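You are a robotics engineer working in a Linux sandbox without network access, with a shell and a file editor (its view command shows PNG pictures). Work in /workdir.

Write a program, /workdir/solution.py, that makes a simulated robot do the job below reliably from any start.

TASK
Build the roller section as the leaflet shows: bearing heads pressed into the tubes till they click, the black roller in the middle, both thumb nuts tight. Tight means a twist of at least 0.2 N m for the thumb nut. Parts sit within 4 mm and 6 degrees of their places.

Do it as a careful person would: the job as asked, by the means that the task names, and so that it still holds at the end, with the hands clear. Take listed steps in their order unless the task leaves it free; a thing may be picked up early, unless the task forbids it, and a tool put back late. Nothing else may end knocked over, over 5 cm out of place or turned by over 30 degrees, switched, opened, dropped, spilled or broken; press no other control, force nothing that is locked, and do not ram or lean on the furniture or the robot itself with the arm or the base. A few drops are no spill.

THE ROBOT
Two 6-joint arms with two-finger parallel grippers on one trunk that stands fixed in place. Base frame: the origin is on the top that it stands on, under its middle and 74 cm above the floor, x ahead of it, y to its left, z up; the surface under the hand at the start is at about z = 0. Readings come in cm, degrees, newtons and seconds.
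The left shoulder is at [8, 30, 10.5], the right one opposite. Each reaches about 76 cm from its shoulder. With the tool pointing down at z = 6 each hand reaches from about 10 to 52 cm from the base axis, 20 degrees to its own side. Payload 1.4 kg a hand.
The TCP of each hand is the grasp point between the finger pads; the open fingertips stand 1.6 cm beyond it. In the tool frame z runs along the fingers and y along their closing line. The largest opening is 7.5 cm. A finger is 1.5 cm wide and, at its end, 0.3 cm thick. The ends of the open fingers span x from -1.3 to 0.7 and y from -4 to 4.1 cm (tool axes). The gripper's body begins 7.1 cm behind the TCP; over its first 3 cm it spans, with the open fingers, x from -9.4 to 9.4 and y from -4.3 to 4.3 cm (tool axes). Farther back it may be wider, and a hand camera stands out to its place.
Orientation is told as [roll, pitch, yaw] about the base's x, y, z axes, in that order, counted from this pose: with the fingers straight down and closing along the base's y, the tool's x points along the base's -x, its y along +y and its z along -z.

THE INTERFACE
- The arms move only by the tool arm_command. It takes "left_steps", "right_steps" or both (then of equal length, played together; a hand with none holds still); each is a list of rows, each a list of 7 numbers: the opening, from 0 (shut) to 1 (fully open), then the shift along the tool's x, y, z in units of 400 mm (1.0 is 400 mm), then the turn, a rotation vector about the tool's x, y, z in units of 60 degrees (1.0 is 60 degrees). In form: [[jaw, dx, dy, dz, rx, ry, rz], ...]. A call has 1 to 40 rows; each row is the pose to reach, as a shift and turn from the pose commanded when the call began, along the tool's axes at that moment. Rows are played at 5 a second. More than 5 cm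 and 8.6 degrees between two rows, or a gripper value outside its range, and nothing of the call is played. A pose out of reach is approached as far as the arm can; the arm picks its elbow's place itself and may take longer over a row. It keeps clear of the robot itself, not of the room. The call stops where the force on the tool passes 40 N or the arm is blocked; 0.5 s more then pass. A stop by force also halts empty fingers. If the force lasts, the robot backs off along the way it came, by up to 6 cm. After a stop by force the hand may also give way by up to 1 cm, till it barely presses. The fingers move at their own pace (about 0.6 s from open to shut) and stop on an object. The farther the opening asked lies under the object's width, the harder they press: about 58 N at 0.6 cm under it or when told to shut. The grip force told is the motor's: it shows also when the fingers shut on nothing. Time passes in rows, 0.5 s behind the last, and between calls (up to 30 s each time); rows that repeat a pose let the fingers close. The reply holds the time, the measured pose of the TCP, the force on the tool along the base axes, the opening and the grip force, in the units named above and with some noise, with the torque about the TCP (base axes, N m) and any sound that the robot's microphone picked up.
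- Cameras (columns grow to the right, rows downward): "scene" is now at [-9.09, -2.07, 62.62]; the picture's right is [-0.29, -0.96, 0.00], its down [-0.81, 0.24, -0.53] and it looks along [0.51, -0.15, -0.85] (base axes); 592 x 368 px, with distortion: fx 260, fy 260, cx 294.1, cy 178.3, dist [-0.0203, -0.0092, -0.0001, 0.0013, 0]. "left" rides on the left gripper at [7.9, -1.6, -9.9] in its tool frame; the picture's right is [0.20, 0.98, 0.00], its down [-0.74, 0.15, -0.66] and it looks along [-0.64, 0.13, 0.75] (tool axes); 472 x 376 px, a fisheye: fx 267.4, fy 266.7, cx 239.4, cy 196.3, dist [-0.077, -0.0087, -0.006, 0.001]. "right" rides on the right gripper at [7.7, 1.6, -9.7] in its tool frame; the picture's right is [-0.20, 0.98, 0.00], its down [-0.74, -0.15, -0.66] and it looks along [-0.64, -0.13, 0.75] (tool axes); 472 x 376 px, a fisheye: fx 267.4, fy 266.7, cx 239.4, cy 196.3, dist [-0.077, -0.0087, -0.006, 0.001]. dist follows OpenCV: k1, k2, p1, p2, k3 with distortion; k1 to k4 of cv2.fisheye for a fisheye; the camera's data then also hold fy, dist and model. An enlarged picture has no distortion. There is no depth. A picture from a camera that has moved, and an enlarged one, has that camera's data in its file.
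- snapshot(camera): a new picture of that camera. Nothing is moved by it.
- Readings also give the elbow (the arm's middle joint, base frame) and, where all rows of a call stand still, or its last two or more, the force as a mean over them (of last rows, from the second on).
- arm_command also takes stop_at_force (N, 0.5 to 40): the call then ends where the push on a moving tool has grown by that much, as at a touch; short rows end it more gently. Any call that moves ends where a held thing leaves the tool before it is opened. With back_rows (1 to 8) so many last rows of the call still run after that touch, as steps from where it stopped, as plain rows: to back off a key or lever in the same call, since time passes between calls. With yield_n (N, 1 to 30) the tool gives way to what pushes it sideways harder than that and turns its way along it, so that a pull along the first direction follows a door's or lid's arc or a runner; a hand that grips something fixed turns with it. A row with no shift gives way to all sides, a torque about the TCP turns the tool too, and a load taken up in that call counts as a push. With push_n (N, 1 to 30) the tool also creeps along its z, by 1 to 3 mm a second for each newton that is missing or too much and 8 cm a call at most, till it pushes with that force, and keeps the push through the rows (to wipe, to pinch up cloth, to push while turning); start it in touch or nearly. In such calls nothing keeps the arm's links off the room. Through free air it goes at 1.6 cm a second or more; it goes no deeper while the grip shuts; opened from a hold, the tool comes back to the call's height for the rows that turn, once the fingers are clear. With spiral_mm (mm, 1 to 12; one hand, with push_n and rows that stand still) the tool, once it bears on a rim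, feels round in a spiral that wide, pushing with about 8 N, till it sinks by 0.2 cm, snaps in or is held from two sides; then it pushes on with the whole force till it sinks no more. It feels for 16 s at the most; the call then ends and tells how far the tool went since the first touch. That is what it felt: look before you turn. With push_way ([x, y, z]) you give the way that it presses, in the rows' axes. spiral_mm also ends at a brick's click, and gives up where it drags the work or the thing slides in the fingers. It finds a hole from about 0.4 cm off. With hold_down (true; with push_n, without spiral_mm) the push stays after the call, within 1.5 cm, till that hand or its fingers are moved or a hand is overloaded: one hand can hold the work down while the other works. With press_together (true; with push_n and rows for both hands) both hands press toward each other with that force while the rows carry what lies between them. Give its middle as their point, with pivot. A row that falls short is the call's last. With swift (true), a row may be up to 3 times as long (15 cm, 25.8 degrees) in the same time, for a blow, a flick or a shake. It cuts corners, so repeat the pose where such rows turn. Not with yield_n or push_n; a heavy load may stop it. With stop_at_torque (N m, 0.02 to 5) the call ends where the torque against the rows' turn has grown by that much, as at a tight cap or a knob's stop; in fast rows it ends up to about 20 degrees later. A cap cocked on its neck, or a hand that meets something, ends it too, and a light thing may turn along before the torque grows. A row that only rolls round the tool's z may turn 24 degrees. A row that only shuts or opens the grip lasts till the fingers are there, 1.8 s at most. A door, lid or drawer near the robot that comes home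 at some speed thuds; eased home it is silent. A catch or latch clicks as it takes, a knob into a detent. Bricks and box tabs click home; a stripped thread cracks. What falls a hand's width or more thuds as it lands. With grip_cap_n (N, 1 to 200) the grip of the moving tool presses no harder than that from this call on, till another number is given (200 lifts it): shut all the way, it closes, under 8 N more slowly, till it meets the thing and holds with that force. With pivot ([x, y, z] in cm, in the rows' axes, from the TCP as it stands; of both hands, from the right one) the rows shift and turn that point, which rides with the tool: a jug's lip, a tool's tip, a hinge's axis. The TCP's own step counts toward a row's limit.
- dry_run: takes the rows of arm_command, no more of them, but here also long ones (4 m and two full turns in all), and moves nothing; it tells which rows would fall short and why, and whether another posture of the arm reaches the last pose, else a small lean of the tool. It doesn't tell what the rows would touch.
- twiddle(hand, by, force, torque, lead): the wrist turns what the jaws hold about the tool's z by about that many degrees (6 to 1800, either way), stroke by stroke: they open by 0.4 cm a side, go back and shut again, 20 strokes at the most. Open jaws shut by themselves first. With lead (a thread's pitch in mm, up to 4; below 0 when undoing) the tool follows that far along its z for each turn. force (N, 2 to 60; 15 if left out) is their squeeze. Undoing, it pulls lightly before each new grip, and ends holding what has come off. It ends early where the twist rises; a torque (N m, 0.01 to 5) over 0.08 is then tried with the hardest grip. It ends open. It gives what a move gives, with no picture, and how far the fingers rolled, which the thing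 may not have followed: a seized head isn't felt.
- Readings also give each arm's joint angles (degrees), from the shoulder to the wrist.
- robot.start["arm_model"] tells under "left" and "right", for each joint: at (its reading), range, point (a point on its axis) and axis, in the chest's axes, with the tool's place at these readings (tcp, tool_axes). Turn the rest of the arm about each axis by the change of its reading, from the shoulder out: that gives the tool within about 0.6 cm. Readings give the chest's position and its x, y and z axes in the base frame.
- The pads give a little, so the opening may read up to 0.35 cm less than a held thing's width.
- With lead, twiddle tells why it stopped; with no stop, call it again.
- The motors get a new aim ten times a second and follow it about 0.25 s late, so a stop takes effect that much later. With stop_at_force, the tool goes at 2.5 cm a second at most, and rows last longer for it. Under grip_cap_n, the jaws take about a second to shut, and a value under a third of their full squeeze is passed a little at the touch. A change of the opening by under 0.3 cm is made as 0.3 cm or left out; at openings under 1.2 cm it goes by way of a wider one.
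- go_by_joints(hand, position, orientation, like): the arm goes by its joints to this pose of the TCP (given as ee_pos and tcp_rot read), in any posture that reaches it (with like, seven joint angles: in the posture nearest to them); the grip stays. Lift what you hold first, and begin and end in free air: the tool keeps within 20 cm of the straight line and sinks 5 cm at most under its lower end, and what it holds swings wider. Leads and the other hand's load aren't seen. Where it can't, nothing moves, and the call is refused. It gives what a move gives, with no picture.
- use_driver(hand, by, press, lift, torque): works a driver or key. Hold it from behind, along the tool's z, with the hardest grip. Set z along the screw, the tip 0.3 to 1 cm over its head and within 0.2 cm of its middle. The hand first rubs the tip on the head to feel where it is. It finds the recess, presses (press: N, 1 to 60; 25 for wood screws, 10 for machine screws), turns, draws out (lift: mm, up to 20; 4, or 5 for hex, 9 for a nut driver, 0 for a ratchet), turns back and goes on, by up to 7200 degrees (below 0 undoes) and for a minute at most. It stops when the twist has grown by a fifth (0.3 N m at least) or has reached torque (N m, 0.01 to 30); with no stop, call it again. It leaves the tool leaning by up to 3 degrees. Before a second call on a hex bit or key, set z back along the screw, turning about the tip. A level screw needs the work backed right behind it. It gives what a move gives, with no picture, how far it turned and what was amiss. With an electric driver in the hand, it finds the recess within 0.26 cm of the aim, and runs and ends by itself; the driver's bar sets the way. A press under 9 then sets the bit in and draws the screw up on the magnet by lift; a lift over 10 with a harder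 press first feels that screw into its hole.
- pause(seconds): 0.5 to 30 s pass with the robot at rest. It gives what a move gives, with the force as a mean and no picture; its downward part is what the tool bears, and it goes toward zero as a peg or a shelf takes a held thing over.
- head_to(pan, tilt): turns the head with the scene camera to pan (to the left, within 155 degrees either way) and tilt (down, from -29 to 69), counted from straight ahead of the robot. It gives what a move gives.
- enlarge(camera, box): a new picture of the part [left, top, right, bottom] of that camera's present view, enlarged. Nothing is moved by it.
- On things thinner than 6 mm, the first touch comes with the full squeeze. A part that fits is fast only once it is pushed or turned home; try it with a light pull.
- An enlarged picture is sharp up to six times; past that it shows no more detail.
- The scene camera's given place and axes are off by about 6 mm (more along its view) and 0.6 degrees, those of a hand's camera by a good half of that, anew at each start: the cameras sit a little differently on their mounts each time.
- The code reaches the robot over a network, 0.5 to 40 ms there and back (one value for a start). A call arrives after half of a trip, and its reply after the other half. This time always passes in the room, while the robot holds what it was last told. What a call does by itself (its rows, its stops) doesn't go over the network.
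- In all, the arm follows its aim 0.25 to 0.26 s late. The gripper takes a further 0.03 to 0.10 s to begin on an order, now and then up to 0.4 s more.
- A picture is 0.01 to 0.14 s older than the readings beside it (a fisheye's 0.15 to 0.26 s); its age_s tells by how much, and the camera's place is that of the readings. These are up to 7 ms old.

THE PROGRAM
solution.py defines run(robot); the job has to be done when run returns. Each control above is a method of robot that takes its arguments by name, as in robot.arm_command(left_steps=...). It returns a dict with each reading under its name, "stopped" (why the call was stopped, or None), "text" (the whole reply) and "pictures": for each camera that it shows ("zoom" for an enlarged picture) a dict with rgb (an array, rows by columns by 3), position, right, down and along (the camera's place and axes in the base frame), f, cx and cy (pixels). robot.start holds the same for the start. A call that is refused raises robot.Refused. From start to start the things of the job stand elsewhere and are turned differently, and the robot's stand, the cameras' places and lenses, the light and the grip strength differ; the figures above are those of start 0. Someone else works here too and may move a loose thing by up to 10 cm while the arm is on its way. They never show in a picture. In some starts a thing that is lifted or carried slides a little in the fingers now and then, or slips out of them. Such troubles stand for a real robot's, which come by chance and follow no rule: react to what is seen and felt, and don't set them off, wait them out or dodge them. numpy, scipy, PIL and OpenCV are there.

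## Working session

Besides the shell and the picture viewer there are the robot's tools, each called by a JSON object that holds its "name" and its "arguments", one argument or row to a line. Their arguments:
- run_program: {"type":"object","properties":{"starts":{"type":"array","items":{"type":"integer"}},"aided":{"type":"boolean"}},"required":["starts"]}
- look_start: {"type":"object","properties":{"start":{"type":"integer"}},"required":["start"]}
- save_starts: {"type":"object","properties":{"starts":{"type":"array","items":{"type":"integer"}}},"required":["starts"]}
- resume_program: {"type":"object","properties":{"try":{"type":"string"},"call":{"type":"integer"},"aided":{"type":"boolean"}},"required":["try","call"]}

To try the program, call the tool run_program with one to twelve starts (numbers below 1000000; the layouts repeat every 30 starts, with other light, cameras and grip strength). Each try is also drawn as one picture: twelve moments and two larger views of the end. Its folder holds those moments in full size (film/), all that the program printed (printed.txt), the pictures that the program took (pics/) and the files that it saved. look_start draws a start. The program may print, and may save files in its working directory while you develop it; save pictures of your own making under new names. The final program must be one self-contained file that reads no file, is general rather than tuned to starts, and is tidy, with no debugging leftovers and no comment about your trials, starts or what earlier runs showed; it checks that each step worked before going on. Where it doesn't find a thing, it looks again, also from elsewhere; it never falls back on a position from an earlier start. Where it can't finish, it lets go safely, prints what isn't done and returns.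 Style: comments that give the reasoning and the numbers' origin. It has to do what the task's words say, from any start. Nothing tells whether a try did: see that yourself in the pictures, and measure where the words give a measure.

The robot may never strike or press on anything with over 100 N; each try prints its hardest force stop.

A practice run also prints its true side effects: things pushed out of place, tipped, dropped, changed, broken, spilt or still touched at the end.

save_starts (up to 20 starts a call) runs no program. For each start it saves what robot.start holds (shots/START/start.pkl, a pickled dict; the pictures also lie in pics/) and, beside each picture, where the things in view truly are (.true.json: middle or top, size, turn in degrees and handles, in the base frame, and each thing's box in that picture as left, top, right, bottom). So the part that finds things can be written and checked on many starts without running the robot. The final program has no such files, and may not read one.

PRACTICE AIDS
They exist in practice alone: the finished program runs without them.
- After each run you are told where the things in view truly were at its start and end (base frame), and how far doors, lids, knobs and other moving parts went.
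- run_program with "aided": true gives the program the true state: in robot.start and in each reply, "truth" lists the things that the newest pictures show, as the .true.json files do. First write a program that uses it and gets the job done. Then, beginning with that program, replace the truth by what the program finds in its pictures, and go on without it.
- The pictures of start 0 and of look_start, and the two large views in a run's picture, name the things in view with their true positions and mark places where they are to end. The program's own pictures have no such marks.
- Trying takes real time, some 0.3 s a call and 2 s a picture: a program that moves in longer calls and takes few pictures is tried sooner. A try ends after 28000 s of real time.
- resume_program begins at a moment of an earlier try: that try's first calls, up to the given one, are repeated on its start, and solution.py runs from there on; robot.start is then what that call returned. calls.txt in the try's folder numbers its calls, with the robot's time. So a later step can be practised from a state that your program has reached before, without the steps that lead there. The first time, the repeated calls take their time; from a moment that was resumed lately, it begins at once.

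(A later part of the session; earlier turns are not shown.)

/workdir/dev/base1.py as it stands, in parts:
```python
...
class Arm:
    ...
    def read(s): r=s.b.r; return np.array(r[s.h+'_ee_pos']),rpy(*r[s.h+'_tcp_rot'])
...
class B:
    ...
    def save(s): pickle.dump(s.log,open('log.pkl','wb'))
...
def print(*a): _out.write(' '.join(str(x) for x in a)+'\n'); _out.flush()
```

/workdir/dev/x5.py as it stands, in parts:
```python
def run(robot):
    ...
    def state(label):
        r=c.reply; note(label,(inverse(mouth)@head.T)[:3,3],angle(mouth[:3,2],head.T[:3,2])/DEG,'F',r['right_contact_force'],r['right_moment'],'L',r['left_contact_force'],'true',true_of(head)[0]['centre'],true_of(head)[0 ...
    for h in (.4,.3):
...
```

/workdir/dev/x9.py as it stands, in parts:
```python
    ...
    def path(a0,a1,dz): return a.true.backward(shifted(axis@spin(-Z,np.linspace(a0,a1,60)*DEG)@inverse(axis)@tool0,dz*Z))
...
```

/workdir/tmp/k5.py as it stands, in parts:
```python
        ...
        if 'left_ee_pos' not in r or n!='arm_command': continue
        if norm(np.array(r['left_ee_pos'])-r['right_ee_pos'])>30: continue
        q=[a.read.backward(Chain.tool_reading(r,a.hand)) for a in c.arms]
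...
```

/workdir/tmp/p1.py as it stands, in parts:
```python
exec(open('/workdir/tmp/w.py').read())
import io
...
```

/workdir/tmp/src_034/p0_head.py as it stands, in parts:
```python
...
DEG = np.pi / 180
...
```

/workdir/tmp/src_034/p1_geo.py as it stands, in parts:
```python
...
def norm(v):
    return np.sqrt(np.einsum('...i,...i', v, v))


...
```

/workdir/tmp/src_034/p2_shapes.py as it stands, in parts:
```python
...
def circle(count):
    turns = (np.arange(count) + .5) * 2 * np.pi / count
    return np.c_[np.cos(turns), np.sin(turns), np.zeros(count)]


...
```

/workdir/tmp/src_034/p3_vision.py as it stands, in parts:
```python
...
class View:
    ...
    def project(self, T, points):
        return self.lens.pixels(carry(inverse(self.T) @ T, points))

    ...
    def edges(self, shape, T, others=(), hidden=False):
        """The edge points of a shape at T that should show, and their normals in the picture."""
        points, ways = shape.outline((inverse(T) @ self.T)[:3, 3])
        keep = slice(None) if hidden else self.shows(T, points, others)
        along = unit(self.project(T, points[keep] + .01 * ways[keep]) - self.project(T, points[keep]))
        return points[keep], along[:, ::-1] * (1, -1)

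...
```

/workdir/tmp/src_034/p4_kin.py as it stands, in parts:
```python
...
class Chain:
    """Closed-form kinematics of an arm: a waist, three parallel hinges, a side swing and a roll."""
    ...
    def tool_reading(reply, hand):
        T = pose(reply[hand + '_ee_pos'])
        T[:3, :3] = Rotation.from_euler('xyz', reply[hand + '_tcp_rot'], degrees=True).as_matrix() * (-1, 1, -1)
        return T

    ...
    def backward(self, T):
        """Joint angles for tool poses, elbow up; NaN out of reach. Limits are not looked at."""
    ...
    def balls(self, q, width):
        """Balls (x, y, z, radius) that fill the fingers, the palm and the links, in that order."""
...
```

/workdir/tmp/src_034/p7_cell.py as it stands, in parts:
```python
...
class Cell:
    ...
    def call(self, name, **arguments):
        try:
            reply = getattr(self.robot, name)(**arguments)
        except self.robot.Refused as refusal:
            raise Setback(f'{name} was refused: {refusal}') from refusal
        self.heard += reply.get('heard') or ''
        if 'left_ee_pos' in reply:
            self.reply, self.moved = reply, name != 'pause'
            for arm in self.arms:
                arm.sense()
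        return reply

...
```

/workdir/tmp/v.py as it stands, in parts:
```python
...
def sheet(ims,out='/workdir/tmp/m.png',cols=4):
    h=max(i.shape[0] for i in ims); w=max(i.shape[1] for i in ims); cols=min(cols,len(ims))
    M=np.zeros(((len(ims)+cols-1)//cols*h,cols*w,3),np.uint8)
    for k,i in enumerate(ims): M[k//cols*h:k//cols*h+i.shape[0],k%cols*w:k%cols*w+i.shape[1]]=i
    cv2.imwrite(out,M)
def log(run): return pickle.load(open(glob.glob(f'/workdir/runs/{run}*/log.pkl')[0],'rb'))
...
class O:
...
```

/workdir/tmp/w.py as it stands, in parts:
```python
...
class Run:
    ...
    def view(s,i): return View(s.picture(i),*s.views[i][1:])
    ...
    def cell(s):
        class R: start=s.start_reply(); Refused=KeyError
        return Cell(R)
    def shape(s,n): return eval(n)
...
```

```bash
cd /workdir; f(){ awk -F'[][|]' -v a=$2 -v b=$3 '$2>=a && $2<=b' runs/034_start$1/out.txt | grep -v settle | grep -v 'stops so far: [0-9]*$' | grep -v 'sight \(thumb\|frame\)'| cut -c1-220; }; echo 64; f 64 250 345; echo 74; f 74 275 410; echo 78;  f 78 150 215
```

```text
64
[254|446]   sight black tube 0.93 0.89 136 [-0.05 -0.01  0.03] 0.05 err[ 0.43 -0.14  0.1 ] t90
[254|446]   sight steel tube 0.90 0.78 133 [-0.03 -0.    0.01] 0.06 err[ 0.51 -0.17  0.05] t90
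[254|446]   sight side guide 0.96 1.00 182 [-0.07  0.1   0.13] 0.27 err[ 0.04 -0.16  0.16] t0
[254|446]   sight side guide 0.97 1.00 182 [-0.11  0.1   0.14] 0.19 err[-0.01 -0.19  0.18] t0
[254|446]   sight bearing head 0.79 0.87 150 [ 0.04 -0.03 -0.07] 0.25 err[ 0.31 -0.25 -0.07] t0
[254|446]   sight bearing head 0.78 0.91 148 [ 0.11 -0.1  -0.2 ] 0.22 err[ 0.21 -0.3  -0.17] t0
[254|446]   sight bearing head 0.76 0.84 150 [ 0.06 -0.05 -0.09] 0.20 err[ 0.24 -0.35 -0.08] t0
[254|446]   sight bearing head 0.73 0.86 151 [ 0.04 -0.02 -0.04] 0.17 err[ 0.29 -0.33 -0.04] t0
[254|446] plans [6.05 6.58 6.55 5.46 6.78 5.76]
[254|446] pick right bearing head [ 30.27 -25.62   3.1 ] 0.81 3.52 [-0.5   0.    2.62] [ 0.5   0.   -0.87]
[257|461]   sight bearing head 0.96 0.88 153 [-0.08  0.03  0.04] 0.79 err[ 0.2  -0.19  0.04] t0
[260|466]   took bearing head 0.87 1.00 [ 0.11  0.07 -0.06]
[263|470]   sight bearing head 0.98 0.92 142 [ 0.14  0.05 -0.89] 0.27 err[ 0.14 -0.19  0.06] t0
[263|470] pick left black tube [30.07 15.97  3.77] 1.74 1.94 [0. 0. 3.] [ 0.98  0.   -0.17]
[266|476]   sight black tube 0.99 1.00 84 [-0.04 -0.03  0.04] 0.48 err[ 0.43 -0.16  0.11] t90
[271|483]   took black tube 4.93 5.00 [ 0.14  0.04 -0.04]
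[274|487]   sight black tube 0.88 0.68 65 [-0.01 -0.01 -0.11] 2.93 err[ 0.49 -0.19  0.12] t87
[274|487] hover left black tube 1.91 [22.  -9.   6.5] [0. 0. 1.] [ 0.48 -0.85 -0.23]
[277|496]   sight black tube 0.88 0.81 64 [0.02 0.01 0.02] 0.45 err[ 0.23 -0.33  0.05] t2
[282|504] hover right bearing head 2.53 [21.99 -9.05 12.93] [-0.01  0.01  1.  ] [ 0.44  0.24 -0.86]
[285|508]   sight bearing head 0.97 0.90 142 [ 0.02  0.   -0.02] 0.12 err[ 0.23 -0.    0.03] t1
[285|508]   sight black tube 0.58 0.53 44 [ 0.5   0.35 -0.41] 0.29 err[ 0.88  0.04 -0.48] t1
[285|508] SETBACK the black tube is not where it should be
[301|527]   sight steel tube 0.88 0.79 133 [-0.04 -0.01 -0.05] 0.15 err[ 0.6  -0.18 -0.01] t90
[301|527]   sight side guide 0.98 1.00 135 [-0.11  0.1   0.15] 0.25 err[-0.01 -0.18  0.19] t0
[301|527]   sight bearing head 0.79 0.89 148 [ 0.1  -0.09 -0.17] 0.24 err[ 0.19 -0.28 -0.14] t0
[301|527]   sight bearing head 0.78 0.85 150 [ 0.03 -0.02 -0.04] 0.43 err[ 0.21 -0.32 -0.03] t0
[301|527]   sight bearing head 0.74 0.86 152 [ 0.05 -0.03 -0.05] 0.14 err[ 0.3  -0.34 -0.05] t0
[301|527] plans [6.05 6.58 6.55 5.46 6.78 5.76]
[301|527] hover left black tube 1.81 [22.  -9.   6.5] [0. 0. 1.] [ 0.48 -0.85 -0.22]
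[304|542]   sight black tube 0.87 0.78 65 [-0.02  0.07 -0.01] 1.34 err[ 0.25 -0.34 -0.04] t3
[310|552] hover right bearing head 2.56 [21.83 -8.87 12.94] [-0.01  0.01  1.  ] [ 0.26  0.42 -0.87]
[313|557]   sight bearing head 0.97 0.94 142 [ 0.02 -0.   -0.01] 0.13 err[ 0.26 -0.12 -0.13] t1
[313|557]   sight black tube 0.81 0.52 59 [-0.16  0.12  0.06] 1.48 err[ 0.2  -0.22 -0.1 ] t2
[318|564]   sight bearing head 0.97 0.87 134 [ 0.02  0.   -0.  ] 0.11 err[ 0.27 -0.08 -0.12] t2
[318|564]   descent bearing head [-0.02  0.    0.21] [1.4, -0.3, 0.2]
[319|566]   push 10 [21.71 -8.74 13.12] [2.2, 0.0, 9.1] 0
[320|567]   push 18 [21.77 -8.98 12.86] [0.6, 0.2, 17.0] 0
[321|569]   > arm_command heard: snap
[321|569]   push 24 [21.82 -9.24 12.49] [2.0, 0.3, 23.0] 1
[328|584]   sight black tube 0.75 0.76 82 [-0.    0.05 -0.01] 0.51 err[ 0.23 -0.31  1.21] t1
[328|584] CHECKPOINT pressed
[328|584] plans [4.2  4.46 4.6  4.12 4.76 4.73]
[328|584] hover left black tube 4.41 [30.09 14.47  3.78] [-0.01  1.   -0.01] [ 0.01 -0.21 -0.98]
[331|596]   sight black tube 0.82 0.69 84 [-0.01 -0.24 -0.05] 2.09 err[0.49 1.03 0.27] t87
[337|606] pick right bearing head [ 35.17 -35.1    3.11] 0.81 3.68 [-0.5   0.    2.62] [ 0.5   0.   -0.87]
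[340|612]   sight bearing head 0.97 0.83 152 [-0.06  0.    0.04] 0.46 err[ 0.12 -0.3   0.05] t0
[343|617]   took bearing head 0.87 1.00 [ 0.04  0.06 -0.11]
74
[277|500] hover right bearing head 2.77 [ 41.81 -16.94  12.83] [-0.    0.01  1.  ] [ 0.48 -0.14 -0.86]
[280|503]   sight bearing head 0.96 0.95 118 [0.01 0.04 0.  ] 0.07 err[-0.39  0.32  0.12] t1
[280|503]   sight black tube 0.73 0.54 43 [ 0.35 -0.14  0.02] 0.33 err[-0.11  0.14 -0.15] t180
[285|509]   sight bearing head 0.93 0.90 135 [ 0.02  0.03 -0.  ] 0.08 err[-0.38  0.31  0.04] t1
[285|509]   sight black tube 0.61 0.73 46 [ 0.47 -0.22 -0.13] 0.22 err[-0.02  0.05 -0.3 ] t179
[289|515]   sight bearing head 0.96 0.92 135 [ 0.01  0.03 -0.  ] 0.03 err[-0.37  0.36 -0.07] t2
[289|515]   descent bearing head [ 0.14 -0.02  1.76] [-0.8, 0.8, 6.7]
[292|520]   sight bearing head 0.94 0.92 135 [-0.    0.04  0.01] 0.03 err[-0.35  0.43  0.04] t0
[292|520]   sight black tube 0.62 0.67 45 [ 0.5  -0.17 -0.1 ] 0.60 err[ 0.05  0.08 -0.26] t180
[301|530]   sight bearing head 0.94 0.92 135 [ 0.02  0.03 -0.01] 0.02 err[-0.4   0.39  0.09] t2
[301|530]   descent bearing head [0.01 0.01 1.78] [0.1, 1.3, 7.0]
[304|534]   sight bearing head 0.93 0.92 135 [ 0.01  0.04 -0.  ] 0.04 err[-0.38  0.36  0.05] t0
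[304|534]   sight black tube 0.68 0.73 47 [ 0.66 -0.32 -0.2 ] 1.47 err[ 0.23 -0.11 -0.35] t180
[313|545]   sight bearing head 0.95 0.93 127 [-0.    0.04  0.  ] 0.05 err[-0.45  0.35 -0.02] t4
[313|545]   descent bearing head [ 0.22 -0.05  1.77] [-0.7, 0.9, 5.9]
[316|549]   sight bearing head 0.95 0.96 125 [ 0.01  0.04 -0.  ] 0.02 err[-0.35  0.41  0.08] t2
[316|549]   sight black tube 0.71 0.46 41 [ 0.31  0.   -0.01] 1.18 err[-0.15  0.19 -0.17] t180
[325|559]   sight bearing head 0.94 0.92 135 [ 0.02  0.03 -0.  ] 0.13 err[-0.38  0.41 -0.05] t2
[325|559]   descent bearing head [0.24 0.09 1.55] [-1.0, 1.4, 8.5]
[328|564]   sight bearing head 0.95 0.90 134 [0.02 0.03 0.  ] 0.12 err[-0.38  0.34  0.08] t1
[328|564]   sight black tube 0.66 0.73 38 [ 0.69 -0.3   0.07] 0.22 err[ 0.23 -0.13 -0.1 ] t180
[337|574]   sight bearing head 0.97 0.90 134 [-0.01  0.04  0.01] 0.12 err[-0.26  0.19  0.06] t1
[337|574]   sight black tube 0.61 0.60 49 [0.11 0.   0.3 ] 1.70 err[-0.35  0.28  0.11] t180
[346|584]   sight bearing head 0.95 0.90 135 [ 0.02  0.03 -0.01] 0.03 err[-0.31  0.31 -0.03] t1
[346|584]   descent bearing head [-0.14 -0.16  1.38] [-0.5, 1.3, 5.0]
[349|588]   sight bearing head 0.95 0.88 135 [0.   0.04 0.01] 0.02 err[-0.39  0.39  0.11] t1
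[349|588]   sight black tube 0.76 0.80 49 [0.1  0.22 0.26] 1.37 err[-0.35  0.37  0.1 ] t180
[357|596]   sight bearing head 0.95 0.91 124 [0.   0.05 0.01] 0.01 err[-0.33  0.34  0.07] t1
[357|596]   sight black tube 0.74 0.67 43 [ 0.5  -0.11 -0.  ] 1.19 err[ 0.01  0.05 -0.19] t180
[366|607]   sight bearing head 0.92 0.92 133 [ 0.03  0.03 -0.02] 0.03 err[-0.43  0.31  0.  ] t2
[366|607]   descent bearing head [0.09 0.04 1.62] [-1.7, 1.5, 6.4]
[367|610] SETBACK the bearing head does not click home
[383|627]   sight steel tube 0.92 0.81 126 [ 0.13  0.03 -0.17] 0.24 err[-0.22  0.42 -0.09] t90
[383|627]   sight bearing head 0.76 0.88 129 [ 0.04 -0.03 -0.06] 0.35 err[-0.39  0.16 -0.06] t0
[383|627]   sight bearing head 0.74 0.93 149 [ 0.06 -0.06 -0.11] 0.73 err[-0.43  0.19 -0.1 ] t0
[383|627]   sight bearing head 0.76 0.89 143 [ 0.03 -0.03 -0.05] 0.57 err[-0.47  0.2  -0.02] t0
[383|627] plans [6.37 6.72 8.83 6.69 8.06 6.23]
[383|627] hover left black tube 2.00 [ 42.  -17.    6.5] [ 0. -0. -1.] [ 0.   -0.99 -0.16]
[386|641]   sight black tube 0.88 0.57 65 [-0.09  0.12  0.  ] 1.88 err[-0.31  0.34  0.02] t177
[392|652] hover right bearing head 2.70 [ 41.84 -16.99  12.89] [-0.01  0.01  1.  ] [ 0.26  0.42 -0.87]
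[395|656]   sight bearing head 0.92 0.92 135 [-0.04  0.02  0.01] 0.10 err[-0.49  0.42  0.07] t1
[395|656]   sight black tube 0.77 0.95 60 [-0.21 -0.05  0.25] 1.63 err[-0.66  0.25  0.04] t178
[400|663]   sight bearing head 0.92 0.80 125 [-0.03  0.02 -0.01] 0.04 err[-0.5   0.35 -0.01] t2
[400|663]   descent bearing head [-0.02  0.03  0.17] [1.9, 0.4, 0.7]
[401|665]   push 10 [ 41.55 -16.96  13.18] [1.4, 0.4, 10.0] 0
[402|666]   push 18 [ 41.37 -17.07  13.  ] [-0.3, 0.0, 17.4] 0
[403|668]   > arm_command heard: snap
[403|668]   push 24 [ 41.21 -17.21  12.62] [-0.2, -0.4, 20.6] 1
[410|683]   sight black tube 0.79 0.64 81 [-0.09  0.05 -0.02] 0.52 err[-0.36  0.3   1.27] t180
[410|683] CHECKPOINT pressed
[410|683] plans [5.27 6.12 5.05 4.68 4.2  4.62]
[410|683] hover left black tube 8.26 [37.69 10.17  3.73] [ 0.04 -1.    0.  ] [ 0.26  0.13 -0.96]
78
[152|288]   took steel tube 4.88 5.00 [ 0.15  0.07 -0.17]
[155|293]   sight steel tube 0.81 0.69 74 [-0.12  0.09 -0.01] 0.56 err[0.29 2.23 0.15] t90
[155|293] hover left steel tube 0.26 [46.   -7.    8.95] [ 0. -0. -1.] [ 0.5  -0.85 -0.17]
[158|300]   sight steel tube 0.76 0.64 75 [-0.08 -0.07  0.06] 0.64 err[ 0.26  0.82 -1.19] t2
[163|309] hover right bearing head 2.98 [46.08 -7.05 15.22] [-0.01  0.01  1.  ] [ 0.36  0.34 -0.87]
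[166|314]   sight bearing head 0.95 0.96 135 [ 0.    0.02 -0.02] 0.04 err[0.24 0.93 0.03] t1
[166|314]   sight steel tube 0.71 0.54 64 [-0.16 -0.02  0.3 ] 1.52 err[ 0.1   0.78 -1.16] t1
[175|324]   sight bearing head 0.94 0.97 124 [-0.02  0.    0.01] 0.02 err[0.3  0.84 0.07] t2
[175|324]   descent bearing head [-0.05 -0.08  0.28] [2.1, 0.9, 1.4]
[176|326]   push 10 [45.92 -7.13 15.51] [0.8, 0.1, 7.3] 0
[177|327]   push 18 [45.76 -7.28 15.32] [0.6, 0.3, 15.7] 0
[178|329]   > arm_command heard: snap
[178|329]   push 24 [45.61 -7.43 14.92] [1.4, 0.0, 21.2] 1
[183|345]   > arm_command stops so far: 1 / stopped in row 17 (left hand): the arm was blocked; the commanded pose is now the measured one
[184|346] SETBACK the left arm stopped: stopped in row 17 (left hand): the arm was blocked; the commanded pose is now the measured one
[187|352]   > arm_command stops so far: 2 / stopped in row 14 (left hand): the arm was blocked; the commanded pose is now the measured one
[198|359]   sight black tube 0.89 0.94 143 [-0.3  -0.1   0.31] 0.20 err[0.34 0.95 0.34] t90
[198|359]   sight steel tube 0.81 0.75 142 [-0.17 -0.05  0.07] 0.14 err[0.55 0.95 0.12] t90
[198|359]   sight side guide 0.98 1.00 182 [-0.11  0.07  0.13] 0.21 err[-0.03  0.91  0.21] t0
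[198|359]   sight side guide 0.97 1.00 182 [-0.1   0.07  0.12] 0.38 err[-0.07  0.95  0.22] t0
[198|359]   sight bearing head 0.86 0.94 143 [ 0.15 -0.06 -0.28] 0.01 err[ 0.33  0.83 -0.28] t32
[198|359]   sight bearing head 0.78 0.80 150 [ 0.1  -0.03 -0.15] 0.34 err[ 0.36  0.79 -0.13] t0
[198|359]   sight bearing head 0.76 0.80 149 [ 0.1  -0.06 -0.16] 0.59 err[ 0.26  0.78 -0.13] t0
[198|359]   sight bearing head 0.71 0.89 151 [ 0.09 -0.04 -0.12] 0.20 err[ 0.3   0.76 -0.11] t0
[198|359] hover left steel tube 2.02 [38.29 24.83  3.78] [ 0.   -1.   -0.01] [ 0.01  0.17 -0.99]
[201|373]   sight steel tube 0.80 0.63 90 [-0.11  0.1   0.07] 0.65 err[0.3  1.06 0.14] t91
[206|382] pick left steel tube [38.22 24.87  3.82] 0.61 0.47 [0. 0. 0.] [0.98 0.   0.17]
[209|385]   sight steel tube 0.69 0.85 189 [ 0.13 -0.19 -0.02] 0.90 err[0.45 0.98 0.1 ] t90
[213|392]   took steel tube 4.88 5.00 [-0.07  0.02  0.02]
```

```bash
cd /workdir; OMP_NUM_THREADS=1 python - <<'E'
import sys; sys.argv=['','']
exec(open('/workdir/tmp/w.py').read())
ims=[]
for run,ns in (('034_start64',(285,313)),('034_start74',(280,304,328,395))):
  R=Run(run)
  for n in ns:
    fs=[f for f in R.fits if f['n']==n]; v=R.view(fs[0]['view']); im=np.ascontiguousarray(v.rgb[...,::-1].copy()); k=640/im.shape[1]; im=cv2.resize(im,None,fx=k,fy=k,interpolation=cv2.INTER_CUBIC)
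    im=np.uint8(255*(im/255.)**.7)
    f=[f for f in fs if 'BLACK' in f['shape']][0]
    for p in v.project(f['T'],v.edges(R.shape(f['shape']),f['T'],[O(R.shape(a),T) for a,T in f['others'] if a])[0]): cv2.circle(im,(int((p[0]+.5)*k),int((p[1]+.5)*k)),2,(0,0,255),-1)
    ims.append(im)
sheet(ims,cols=3)
R=Run('034_start78')
for n in range(178,190):
    name,k,r=R.log[n]; print(n,name,{a:len(b) for a,b in k.items() if 'steps' in a},r.get('left_ee_pos'),r.get('left_tcp_rot'),r.get('left_contact_force'),r.get('left_joint angles'),'R',r.get('right_ee_pos'))
for f in R.extra['follow']:
    if 176<f['n']<192: print(f['n'],f['hand'],f['q0']/DEG,f['goal']/DEG,f['by'],f['miss'])
E
```

```text
178 arm_command {'right_steps': 4} [45.12, -8.24, 11.79] [26.9, -85.1, -87.7] [-0.4, 0.8, 2.2] [37.9, 24.3, 0.0, 120.4, -49.9, 67.2, -4.1] R [45.23, -8.7, 17.34]
179 arm_command {'right_steps': 8} [45.12, -8.25, 11.82] [27.7, -85.1, -88.5] [-0.8, 0.9, 2.8] [37.9, 24.3, 0.0, 120.4, -50.0, 67.2, -4.1] R [45.54, -8.41, 17.93]
180 arm_command {'right_steps': 2} [45.12, -8.25, 11.83] [28.1, -85.1, -88.9] [-0.6, 1.2, 2.2] [37.9, 24.3, 0.0, 120.4, -50.0, 67.2, -4.1] R [45.44, -8.48, 17.71]
181 arm_command {'right_steps': 11} [45.12, -8.25, 11.83] [28.6, -85.2, -89.5] [-0.6, 1.0, 1.0] [37.9, 24.3, 0.0, 120.4, -50.1, 67.2, -4.1] R [43.83, -10.37, 21.77]
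182 arm_command {'right_steps': 24} [45.12, -8.25, 11.84] [30.0, -85.2, -90.8] [-0.9, 1.2, 1.8] [37.9, 24.3, 0.0, 120.4, -50.2, 67.2, -4.2] R [-3.54, -65.56, 13.76]
183 arm_command {'left_steps': 17} [44.65, -7.9, 11.96] [6.5, -82.2, -67.5] [-1.1, 1.0, -0.3] [37.9, 21.8, 0.0, 119.5, -42.9, 67.2, -4.2] R [-3.5, -65.55, 13.72]
184 pause {} [44.65, -7.9, 11.94] [6.4, -82.2, -67.4] [-0.2, -0.5, -0.5] [37.9, 21.9, 0.0, 119.5, -42.9, 67.2, -4.2] R [-3.5, -65.55, 13.72]
185 arm_command {'right_steps': 3} [44.65, -7.9, 11.94] [6.4, -82.2, -67.4] [-0.1, 0.2, -1.1] [37.9, 21.9, 0.0, 119.5, -42.9, 67.2, -4.2] R [-3.55, -65.53, 13.72]
186 arm_command {'left_steps': 3} [44.69, -7.86, 11.89] [6.2, -82.1, -67.1] [0.6, 0.3, -0.1] [37.9, 21.9, 0.0, 119.5, -42.9, 67.2, -4.2] R [-3.55, -65.53, 13.72]
187 arm_command {'left_steps': 14} [43.99, -7.27, 13.32] [-4.7, -77.2, -56.5] [0.5, 0.2, -4.1] [37.8, 17.4, 0.0, 116.4, -30.0, 67.2, -4.4] R [-3.49, -65.54, 13.71]
188 pause {} [43.89, -7.21, 12.95] [-5.7, -76.5, -55.5] [0.4, 1.1, -3.7] [37.8, 17.5, 0.0, 116.5, -29.4, 67.2, -4.4] R [-3.49, -65.54, 13.71]
189 go_by_joints {} [43.89, -7.19, 12.95] [-6.0, -76.4, -55.2] [-0.1, -0.8, -3.6] [37.8, 17.5, 0.0, 116.5, -29.3, 67.1, -4.4] R [-3.49, -65.54, 13.71]
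181 right [ 26.93  26.64 -27.54  64.09   7.97 -16.48] [ 25.92  24.78 -35.47  74.01   8.42 -17.39] draw_off [ 0.08 -0.12 -0.32 -0.    0.01 -0.  ]
182 right [ 25.71  25.05 -35.22  73.99   8.51 -17.52] [-105.   15.   -5.   62.    0.    0.] travel [-0.12  0.06 -0.1   0.    0.   -0.  ]
190 left [-38.44  17.78  26.14 -25.5  -21.05   4.  ] [10. 15. -5. 62.  0.  0.] travel [-0.09  0.15 -0.59 -0.    0.02  0.  ]
```

View /workdir/tmp/m.png

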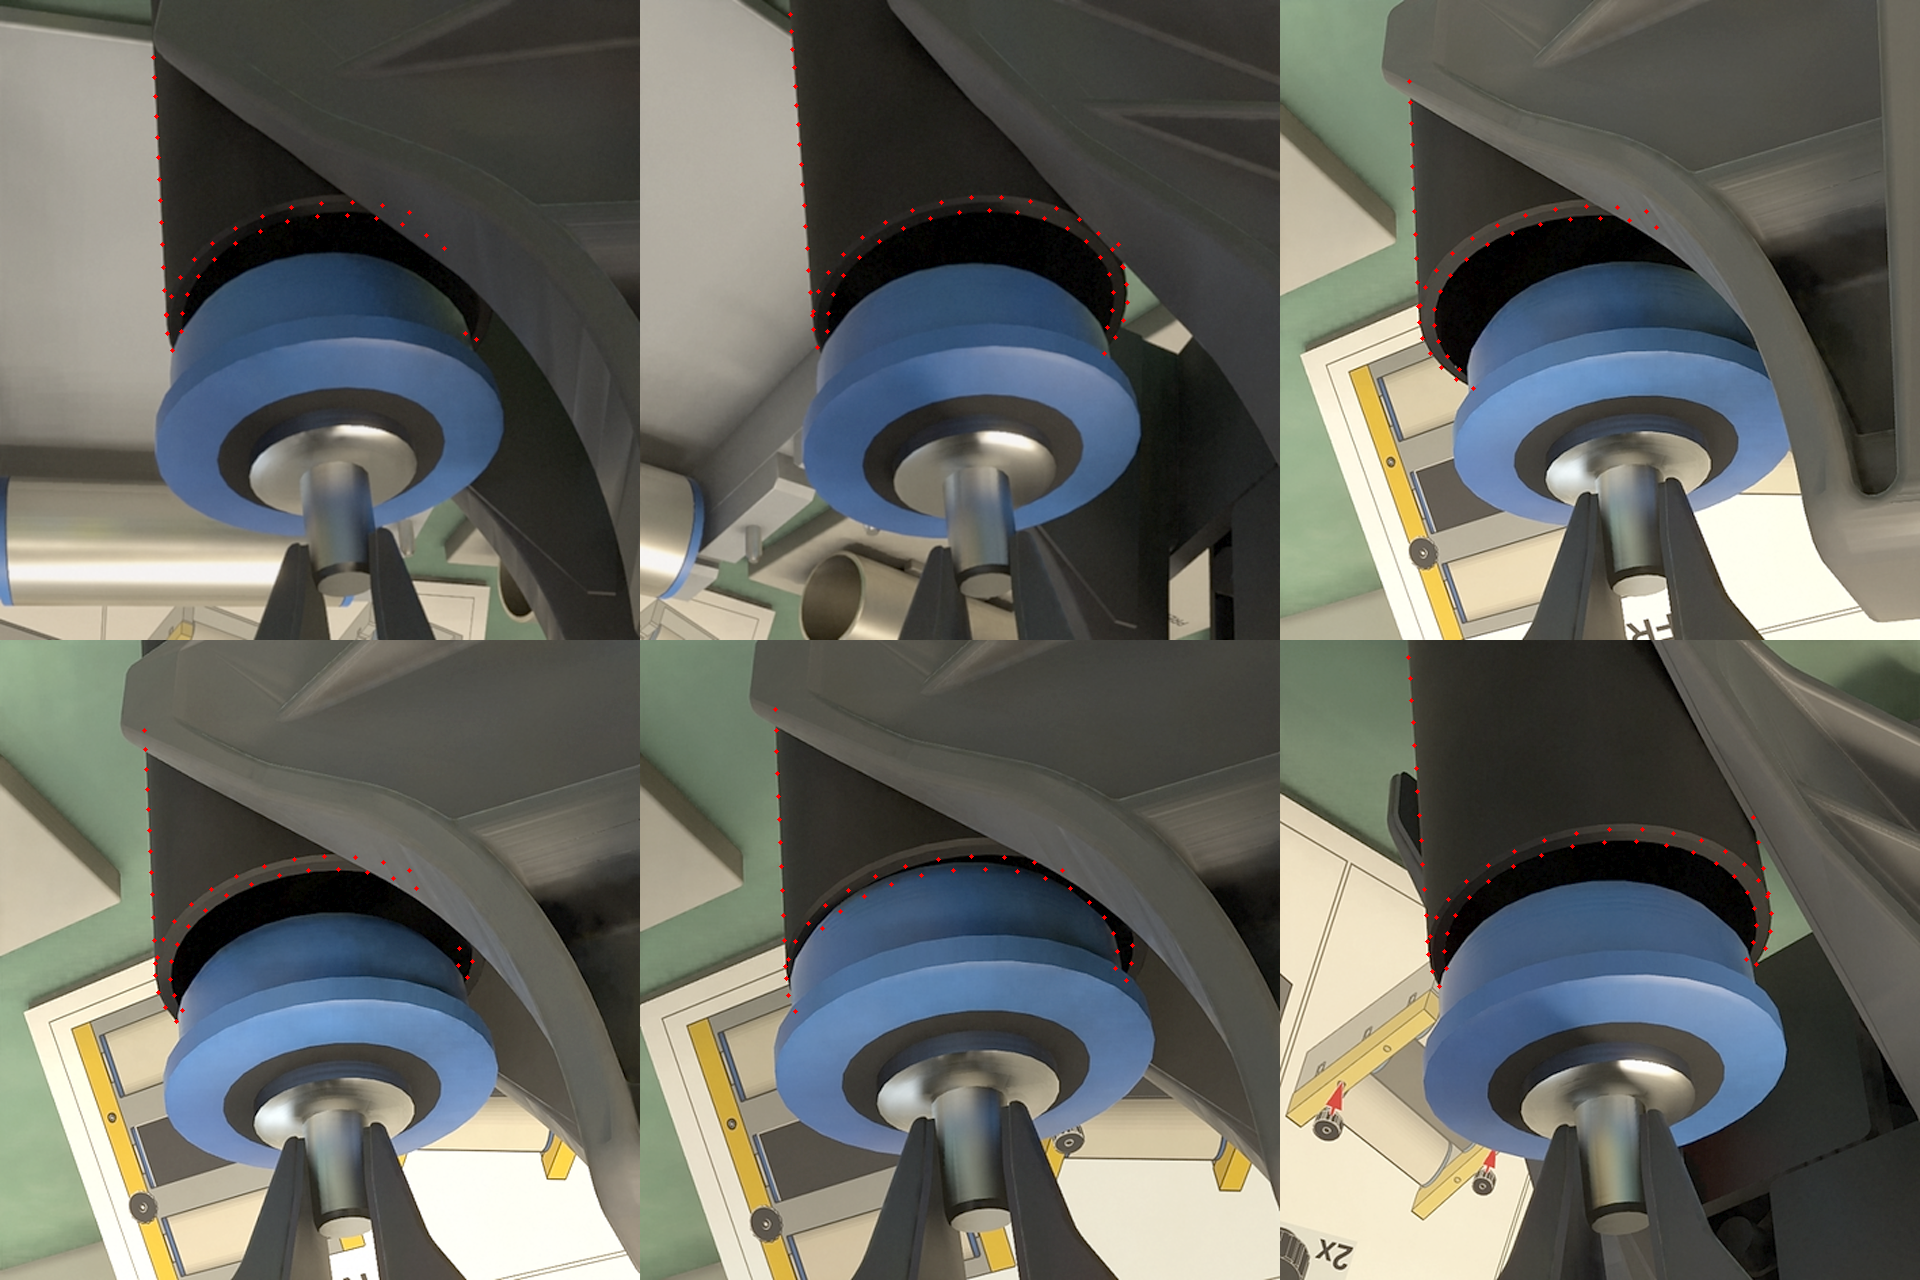

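```bash
cd /workdir; OMP_NUM_THREADS=1 python - <<'E'
exec(open('/workdir/tmp/w.py').read())
R=Run('034_start78'); c=R.cell(); a=c.left
print(a.read.limits/DEG)
for n in list(range(154,165))+list(range(181,191)):
    name,k,r=R.log[n]
    if 'left_ee_pos' not in r: continue
    print(n,name,{a:len(b) for a,b in k.items() if 'steps' in a},r.get('left_ee_pos'),r.get('left_contact_force'),r.get('left_moment'),a.read.backward(Chain.tool_reading(r,'left'))/DEG, r.get('left_grip_width'))
    if 'left_steps' in k and n>180:
        rows=np.array(k['left_steps']); print(np.c_[rows[:,1:4]*40,rows[:,4:]*60][[0,1,2,len(rows)//2,-1]]); print(r['text'][-300:])
for f in R.extra['follow']:
    if 154<f['n']<165: print(f['n'],f['hand'],f['q0']/DEG,f['goal']/DEG,f['by'],f['miss'],f['lag']/DEG)
E
```

```text
[[-173.  148.]
 [ -88.  118.]
 [ -88.   85.]
 [ -88.   88.]
 [ -88.   88.]
 [-118.  118.]]
154 pause {} [37.7, 22.42, 7.19] [-0.7, -0.7, -4.5] [-0.09, 0.02, -0.01] [-24.12  17.79   7.72  66.74   7.11  65.49] 4.88
156 arm_command {'left_steps': 24} [44.73, -8.13, 12.83] [0.0, -0.5, -2.1] [0.01, 0.0, -0.03] [-38.16  20.88  27.95 -40.02 -22.52   4.46] 4.88
157 pause {} [44.71, -8.14, 12.83] [0.4, -1.5, -3.7] [0.05, 0.0, 0.01] [-38.14  20.91  28.   -40.2  -22.65   4.39] 4.88
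159 arm_command {'left_steps': 7} [44.97, -7.78, 12.06] [-0.1, -0.3, -2.1] [0.02, 0.02, 0.06] [-37.62  21.99  29.19 -43.02 -22.8    4.28] 4.88
160 arm_command {'left_steps': 2} [45.06, -7.94, 12.42] [0.0, 0.1, -4.5] [0.01, 0.02, 0.0] [-37.73  22.07  29.05 -43.87 -22.63   4.07] 4.88
161 arm_command {'left_steps': 2} [45.02, -7.98, 12.58] [0.6, -0.5, -4.2] [0.0, 0.01, -0.03] [-37.77  21.93  29.07 -44.   -22.7    4.1 ] 4.88
162 arm_command {'left_steps': 14} [45.13, -8.14, 11.94] [0.4, 0.5, -1.7] [0.06, 0.08, -0.02] [-37.85  23.65  29.95 -48.04 -22.67   4.15] 4.88
163 arm_command {'left_steps': 4} [45.1, -8.2, 11.81] [-0.8, 0.6, 2.2] [0.18, 0.18, -0.01] [-37.88  24.02  30.17 -48.98 -22.75   4.03] 4.88
164 arm_command {'right_steps': 15} [45.1, -8.22, 11.81] [-0.7, 0.4, 2.2] [0.13, 0.13, 0.02] [-37.87  24.12  30.21 -49.31 -22.86   4.09] 4.88
181 arm_command {'right_steps': 11} [45.12, -8.25, 11.83] [-0.6, 1.0, 1.0] [0.08, 0.11, -0.01] [-37.88  24.33  30.36 -50.11 -22.87   4.08] 4.88
182 arm_command {'right_steps': 24} [45.12, -8.25, 11.84] [-0.9, 1.2, 1.8] [0.06, 0.12, -0.01] [-37.93  24.32  30.42 -50.23 -22.72   4.15] 4.88
183 arm_command {'left_steps': 17} [44.65, -7.9, 11.96] [-1.1, 1.0, -0.3] [0.11, 0.1, 0.02] [-37.92  21.8   29.49 -42.88 -22.79   4.17] 4.88
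[[-0.29  0.02  0.04 -0.03 -0.54  0.24]
 [-0.86  0.07  0.11 -0.1  -1.61  0.71]
 [-1.44  0.11  0.18 -0.17 -2.68  1.19]
 [-5.05  0.33  0.33 -0.53 -8.01  3.51]
 [-9.05  0.57 -0.11 -0.59 -9.21  4.05]]
eft joints allow a turn about the tool's z of: [110.0, -120.0]
chest position: [0.01, -0.0, 10.5]
chest axes: [[1.0, 0.0, 0.0], [0.0, 1.0, 0.0], [0.0, 0.0, 1.0]]
head pan, tilt: [0.1, 54.9]
stops so far: 1
stopped in row 17 (left hand): the arm was blocked; the commanded pose is now the measured one
184 pause {} [44.65, -7.9, 11.94] [-0.2, -0.5, -0.5] [0.01, -0.02, 0.01] [-37.92  21.83  29.5  -42.92 -22.8    4.15] 4.88
185 arm_command {'right_steps': 3} [44.65, -7.9, 11.94] [-0.1, 0.2, -1.1] [0.01, 0.02, -0.02] [-37.92  21.83  29.5  -42.92 -22.8    4.15] 4.88
186 arm_command {'left_steps': 3} [44.69, -7.86, 11.89] [0.6, 0.3, -0.1] [0.0, 0.05, -0.03] [-37.88  21.86  29.48 -42.82 -22.73   4.17] 4.88
[[ 0.45 -0.03 -0.06 -0.    0.75 -0.26]
 [ 0.78 -0.05 -0.11 -0.    1.31 -0.44]
 [ 0.78 -0.05 -0.11 -0.    1.31 -0.44]
 [ 0.78 -0.05 -0.11 -0.    1.31 -0.44]
 [ 0.78 -0.05 -0.11 -0.    1.31 -0.44]]
t_joint angles: [-105.3, 13.8, 0.0, 85.9, 62.1, 89.8, 1.4]
right_elbow: [3.81, -37.98, 36.08]
left joints allow a turn about the tool's z of: [110.0, -120.0]
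chest position: [0.01, -0.0, 10.5]
chest axes: [[1.0, 0.0, 0.0], [0.0, 1.0, 0.0], [0.0, 0.0, 1.0]]
head pan, tilt: [0.1, 54.9]
stops so far: 1
187 arm_command {'left_steps': 14} [43.99, -7.27, 13.32] [0.5, 0.2, -4.1] [-0.05, -0.07, 0.01] [-37.82  17.39  26.43 -29.95 -22.89   4.42] 4.88
[[-0.4   0.08  0.13 -0.08 -0.67  0.38]
 [-1.19  0.25  0.38 -0.24 -2.01  1.15]
 [-1.99  0.4   0.62 -0.41 -3.35  1.91]
 [-6.21  0.44 -0.12 -0.74 -7.22  3.64]
 [-9.7   0.55 -0.92 -0.68 -7.29  3.67]]
nts allow a turn about the tool's z of: [110.0, -120.0]
chest position: [0.01, -0.0, 10.5]
chest axes: [[1.0, 0.0, -0.0001], [0.0, 1.0, 0.0], [0.0001, 0.0, 1.0]]
head pan, tilt: [0.1, 54.9]
stops so far: 2
stopped in row 14 (left hand): the arm was blocked; the commanded pose is now the measured one
188 pause {} [43.89, -7.21, 12.95] [0.4, 1.1, -3.7] [-0.03, -0.06, 0.01] [-37.85  17.52  26.52 -29.44 -22.84   4.41] 4.88
189 go_by_joints {} [43.89, -7.19, 12.95] [-0.1, -0.8, -3.6] [0.0, -0.04, -0.02] [-37.82  17.49  26.46 -29.24 -22.86   4.37] 4.88
190 arm_command {'left_steps': 22} [43.72, 36.91, 12.99] [-2.7, -0.5, -5.1] [-0.01, -0.12, -0.03] [11.05 15.61 -4.46 58.96 -1.62  0.33] 4.88
[[ -1.3    0.53  -0.27  -0.87  -0.62   0.12]
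 [ -2.29   2.03  -1.89  -4.4    0.95  -1.79]
 [ -2.61   3.51  -3.94  -8.19   4.05  -4.14]
 [ -0.53  14.32 -19.58 -33.15  27.85 -21.  ]
 [  7.86  21.33 -38.94 -58.4   51.55 -47.97]]
: [-105.2, 13.8, 0.0, 85.9, 62.1, 89.8, 1.4]
right_elbow: [3.81, -37.98, 36.08]
left joints allow a turn about the tool's z of: [120.0, -120.0]
chest position: [0.01, -0.0, 10.5]
chest axes: [[1.0, 0.0, -0.0001], [0.0, 1.0, -0.0001], [0.0001, 0.0001, 1.0]]
head pan, tilt: [0.1, 54.9]
stops so far: 2
156 left [-24.94  17.9    7.4   69.47   8.54  65.08] [-38.43  20.52  27.37 -37.45 -20.97   3.94] travel [-0.26  0.09 -1.23  0.03  0.03  0.  ] [-0.14 -0.09 -0.19 -6.72 -1.03 -0.83]
159 left [-38.64  21.17  27.67 -36.37 -20.84   4.09] [-38.43  21.64  28.47 -40.01 -20.99   3.85] slide [-0.2   0.18 -1.14  0.02  0.02 -0.  ] [ 0.36 -0.07 -0.33 -6.29 -0.76 -0.74]
162 left [-38.44  22.25  28.73 -40.16 -20.95   3.77] [-38.45  23.64  29.62 -43.16 -20.98   3.84] slide [ 0.13 -0.09  0.16 -0.01 -0.01  0.  ] [ 0.02  0.28  0.07 -4.93 -0.54  0.59]
164 right [10.59 -4.09 28.26 37.15  2.21 -3.85] [ 26.72  28.11 -34.64  68.71   8.49 -16.38] travel [-0.15  0.16 -0.46 -0.    0.01 -0.  ] [ 0.14  0.94 -1.42 -0.83  0.56 -0.98]
```

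```bash
cd /workdir; cat > tmp/p3.py <<'E'
exec(open('/workdir/tmp/w.py').read())
import os
rows=[]
for d in sorted(glob.glob('/workdir/runs/03[24]_start*')):
    R=Run(os.path.basename(d)); nb=len(R.views[0][2])//2; seen=set()
    for f in R.fits:
        if f['shape'][:5] not in('STEEL','BLACK') or abs(f['guess'][2,2])<.95 or f['view'] in seen: continue
        seen.add(f['view']); _,T,balls=R.views[f['view']]; eye=T[:3,3]
        if not any(g['view']==f['view'] and g['shape']=='HEAD' for g in R.fits): continue
        mouth=f['guess'][:3,3]+f['guess'][:3,2]*np.sign(f['guess'][2,2])*6.5
        B=balls[:nb]; out=[]
        for rad,inf in ((2.5,.3),(3.2,.3),(3,.6)):
            P=mouth+rad*circle(12); way=P-eye; along=np.clip((B[:,:3]-eye)@way.T/norm(way)**2,0,1)
            dist=norm(eye+along[...,None]*way-B[:,None,:3])-B[:,3:]
            out.append((dist.min(0)<inf).mean())
        rows.append((R.start,f['n'],f['shape'][0]=='B',*out,dist.min(),f['edges'],f['count'],norm((f['T']-f['guess'])[:2,3])))
r=np.array(rows,float); np.save('/workdir/tmp/p3.npy',r)
for lo,hi in ((-9,-1),(-1,-.5),(-.5,0),(0,.3),(.3,.6),(.6,1),(1,9)):
    for b in (0,1):
        k=(r[:,6]>=lo)&(r[:,6]<hi)&(r[:,2]==b)
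        if k.any(): print(lo,hi,b,k.sum(),'shares',r[k,3:6].mean(0),'edges',r[k,7].mean().round(2),r[k,7].min().round(2),'count',r[k,8].mean().round(),'shift',r[k,9].mean().round(2),r[k,9].max().round(2))
print(r[np.isin(r[:,0],(64,66,74))][:50])
E
OMP_NUM_THREADS=1 python tmp/p3.py
```

```text
-9 -1 0 5 shares [0.67 0.58 0.82] edges 0.0 0.0 count 0.0 shift 0.0 0.0
-1 -0.5 0 2 shares [0.75 0.58 0.83] edges 0.0 0.0 count 0.0 shift 0.0 0.0
-0.5 0 0 14 shares [0.14 0.24 0.34] edges 0.64 0.42 count 57.0 shift 0.45 1.56
-0.5 0 1 16 shares [0.11 0.24 0.31] edges 0.62 0.44 count 53.0 shift 0.54 0.78
0 0.3 0 20 shares [0.   0.16 0.21] edges 0.72 0.59 count 62.0 shift 0.19 0.59
0 0.3 1 9 shares [0.   0.16 0.19] edges 0.75 0.63 count 62.0 shift 0.13 0.24
0.3 0.6 0 17 shares [0.   0.11 0.16] edges 0.73 0.57 count 61.0 shift 0.17 0.45
0.3 0.6 1 9 shares [0.   0.08 0.16] edges 0.78 0.71 count 62.0 shift 0.16 0.28
0.6 1 0 35 shares [0. 0. 0.] edges 0.71 0.59 count 64.0 shift 0.18 0.39
0.6 1 1 19 shares [0. 0. 0.] edges 0.72 0.65 count 65.0 shift 0.12 0.34
1 9 0 10 shares [0. 0. 0.] edges 0.8 0.66 count 58.0 shift 0.12 0.18
1 9 1 2 shares [0. 0. 0.] edges 0.8 0.79 count 66.0 shift 0.11 0.14
[[ 64.   110.     0.     0.     0.08   0.17   0.37   0.75  60.     0.26]
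 [ 64.   167.     0.     0.     0.     0.     0.64   0.69  63.     0.27]
 [ 64.   176.     0.     0.     0.     0.     0.64   0.72  63.     0.3 ]
 [ 64.   285.     1.     0.17   0.25   0.5   -0.14   0.57  44.     0.32]
 [ 64.   313.     1.     0.     0.08   0.25   0.23   0.79  60.     0.23]
 [ 64.   366.     1.     0.     0.     0.     0.72   0.72  61.     0.09]
 [ 64.   486.     0.     0.     0.17   0.17   0.32   0.76  57.     0.23]
 [ 64.   495.     0.     0.     0.17   0.17   0.31   0.73  62.     0.23]
 [ 64.   549.     0.     0.     0.     0.     0.65   0.71  62.     0.26]
 [ 64.   554.     0.     0.     0.     0.     0.65   0.79  62.     0.21]
 [ 66.   162.     0.     0.     0.     0.     2.03   0.94  38.     0.07]
 [ 66.   176.     0.     0.     0.     0.     2.01   0.87  37.     0.15]
 [ 66.   183.     0.     0.     0.     0.     2.06   0.85  38.     0.08]
 [ 66.   196.     0.     0.     0.     0.     2.07   0.88  73.     0.09]
 [ 66.   250.     0.     0.25   0.33   0.5   -0.2    0.88  34.     0.12]
 [ 66.   262.     0.     0.33   0.25   0.5   -0.28   0.42  66.     1.45]
 [ 66.   290.     0.     0.25   0.25   0.5   -0.24   0.48  58.     0.49]
 [ 66.   318.     0.     0.25   0.25   0.5   -0.23   0.52  61.     1.56]
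 [ 66.   372.     0.     0.67   0.58   0.83  -1.01   0.     0.     0.  ]
 [ 66.   400.     0.     0.75   0.58   0.83  -0.98   0.     0.     0.  ]
 [ 66.   428.     0.     0.75   0.58   0.83  -0.99   0.     0.     0.  ]
 [ 66.   456.     0.     0.67   0.58   0.83  -1.02   0.     0.     0.  ]
 [ 66.   483.     0.     0.67   0.58   0.83  -1.02   0.     0.     0.  ]
 [ 66.   510.     0.     0.67   0.58   0.83  -1.06   0.     0.     0.  ]
 [ 66.   538.     0.     0.67   0.58   0.75  -1.13   0.     0.     0.  ]
 [ 74.   115.     0.     0.25   0.33   0.33  -0.47   0.63  41.     0.15]
 [ 74.   119.     0.     0.25   0.33   0.33  -0.49   0.67  37.     0.29]
 [ 74.   175.     0.     0.     0.     0.     0.73   0.73  63.     0.24]
 [ 74.   280.     1.     0.25   0.33   0.33  -0.49   0.73  43.     0.37]
 [ 74.   285.     1.     0.17   0.33   0.33  -0.37   0.58  46.     0.51]
 [ 74.   292.     1.     0.17   0.33   0.33  -0.37   0.62  45.     0.53]
 [ 74.   304.     1.     0.17   0.25   0.33  -0.35   0.65  47.     0.65]
 [ 74.   316.     1.     0.25   0.33   0.33  -0.44   0.71  41.     0.33]
 [ 74.   328.     1.     0.17   0.25   0.33  -0.33   0.65  45.     0.7 ]
 [ 74.   337.     1.     0.17   0.25   0.33  -0.32   0.58  53.     0.75]
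 [ 74.   349.     1.     0.08   0.25   0.33  -0.22   0.75  49.     0.24]
 [ 74.   357.     1.     0.17   0.33   0.33  -0.39   0.68  43.     0.56]
 [ 74.   395.     1.     0.     0.     0.17   0.43   0.75  60.     0.2 ]
 [ 74.   451.     1.     0.     0.     0.     0.77   0.72  63.     0.16]
 [ 74.   558.     0.     0.     0.08   0.33   0.29   0.73  57.     0.13]
 [ 74.   650.     0.     0.     0.     0.     0.72   0.7   64.     0.26]]
```

```bash
cd /workdir; grep -n "REFUSED arm_command" runs/0[23]*/out.txt | cut -c1-200; OMP_NUM_THREADS=1 python - <<'E'
exec(open('/workdir/tmp/w.py').read())
for name in ('034_start66','032_start49'):
  R=Run(name); c=R.cell()
  for n,(nm,k,r) in enumerate(R.log):
    if 'refused' in r and nm=='arm_command':
        for m in (n-2,n-1,n):
            nm,k,r=R.log[m]; print(name,m,nm)
            for a,b in k.items():
                if 'steps' in a: rows=np.array(b); print(a,np.c_[rows[:,1:4]*40,rows[:,4:]*60][:5]); h=a.split('_')[0]
            if 'left_ee_pos' in r: print([r[x+'_joint angles'] for x in('left','right')])
E
```

```text
runs/032_start49/out.txt:216:[305|534] REFUSED arm_command row 1 steps farther than a row can; nothing moved
runs/034_start66/out.txt:158:[207|398] REFUSED arm_command row 1 steps farther than a row can; nothing moved
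034_start66 205 enlarge
034_start66 206 arm_command
right_steps [[ 4.71 -0.24  0.1   0.38  7.36 -0.73]
 [ 9.32 -0.52 -0.26  0.78 14.71 -1.45]
 [13.15 -0.8  -0.91  1.13 21.01 -2.06]
 [13.15 -0.8  -0.91  1.13 21.01 -2.06]]
[[-13.7, 39.8, 0.0, 94.1, 38.2, 17.5, 95.8], [51.9, 47.0, 0.0, 58.8, -0.4, 96.3, 4.4]]
034_start66 207 arm_command
right_steps [[ 4.93  0.04  1.   -0.19  7.22 -0.89]
 [ 9.84  0.02  1.52 -0.37 14.45 -1.71]
 [13.98 -0.05  1.57 -0.52 20.65 -2.36]
 [13.98 -0.05  1.57 -0.52 20.65 -2.36]]
032_start49 303 pause
[[56.5, 2.5, 0.0, 151.7, -49.1, 71.5, -1.9], [57.4, -4.0, 0.0, 96.9, 67.5, 91.3, -6.1]]
032_start49 304 enlarge
032_start49 305 arm_command
right_steps [[ 0.31  0.41 -0.31  4.44 -9.49 -0.35]
 [ 0.31  0.41 -0.31  4.44 -9.49 -0.35]]
```

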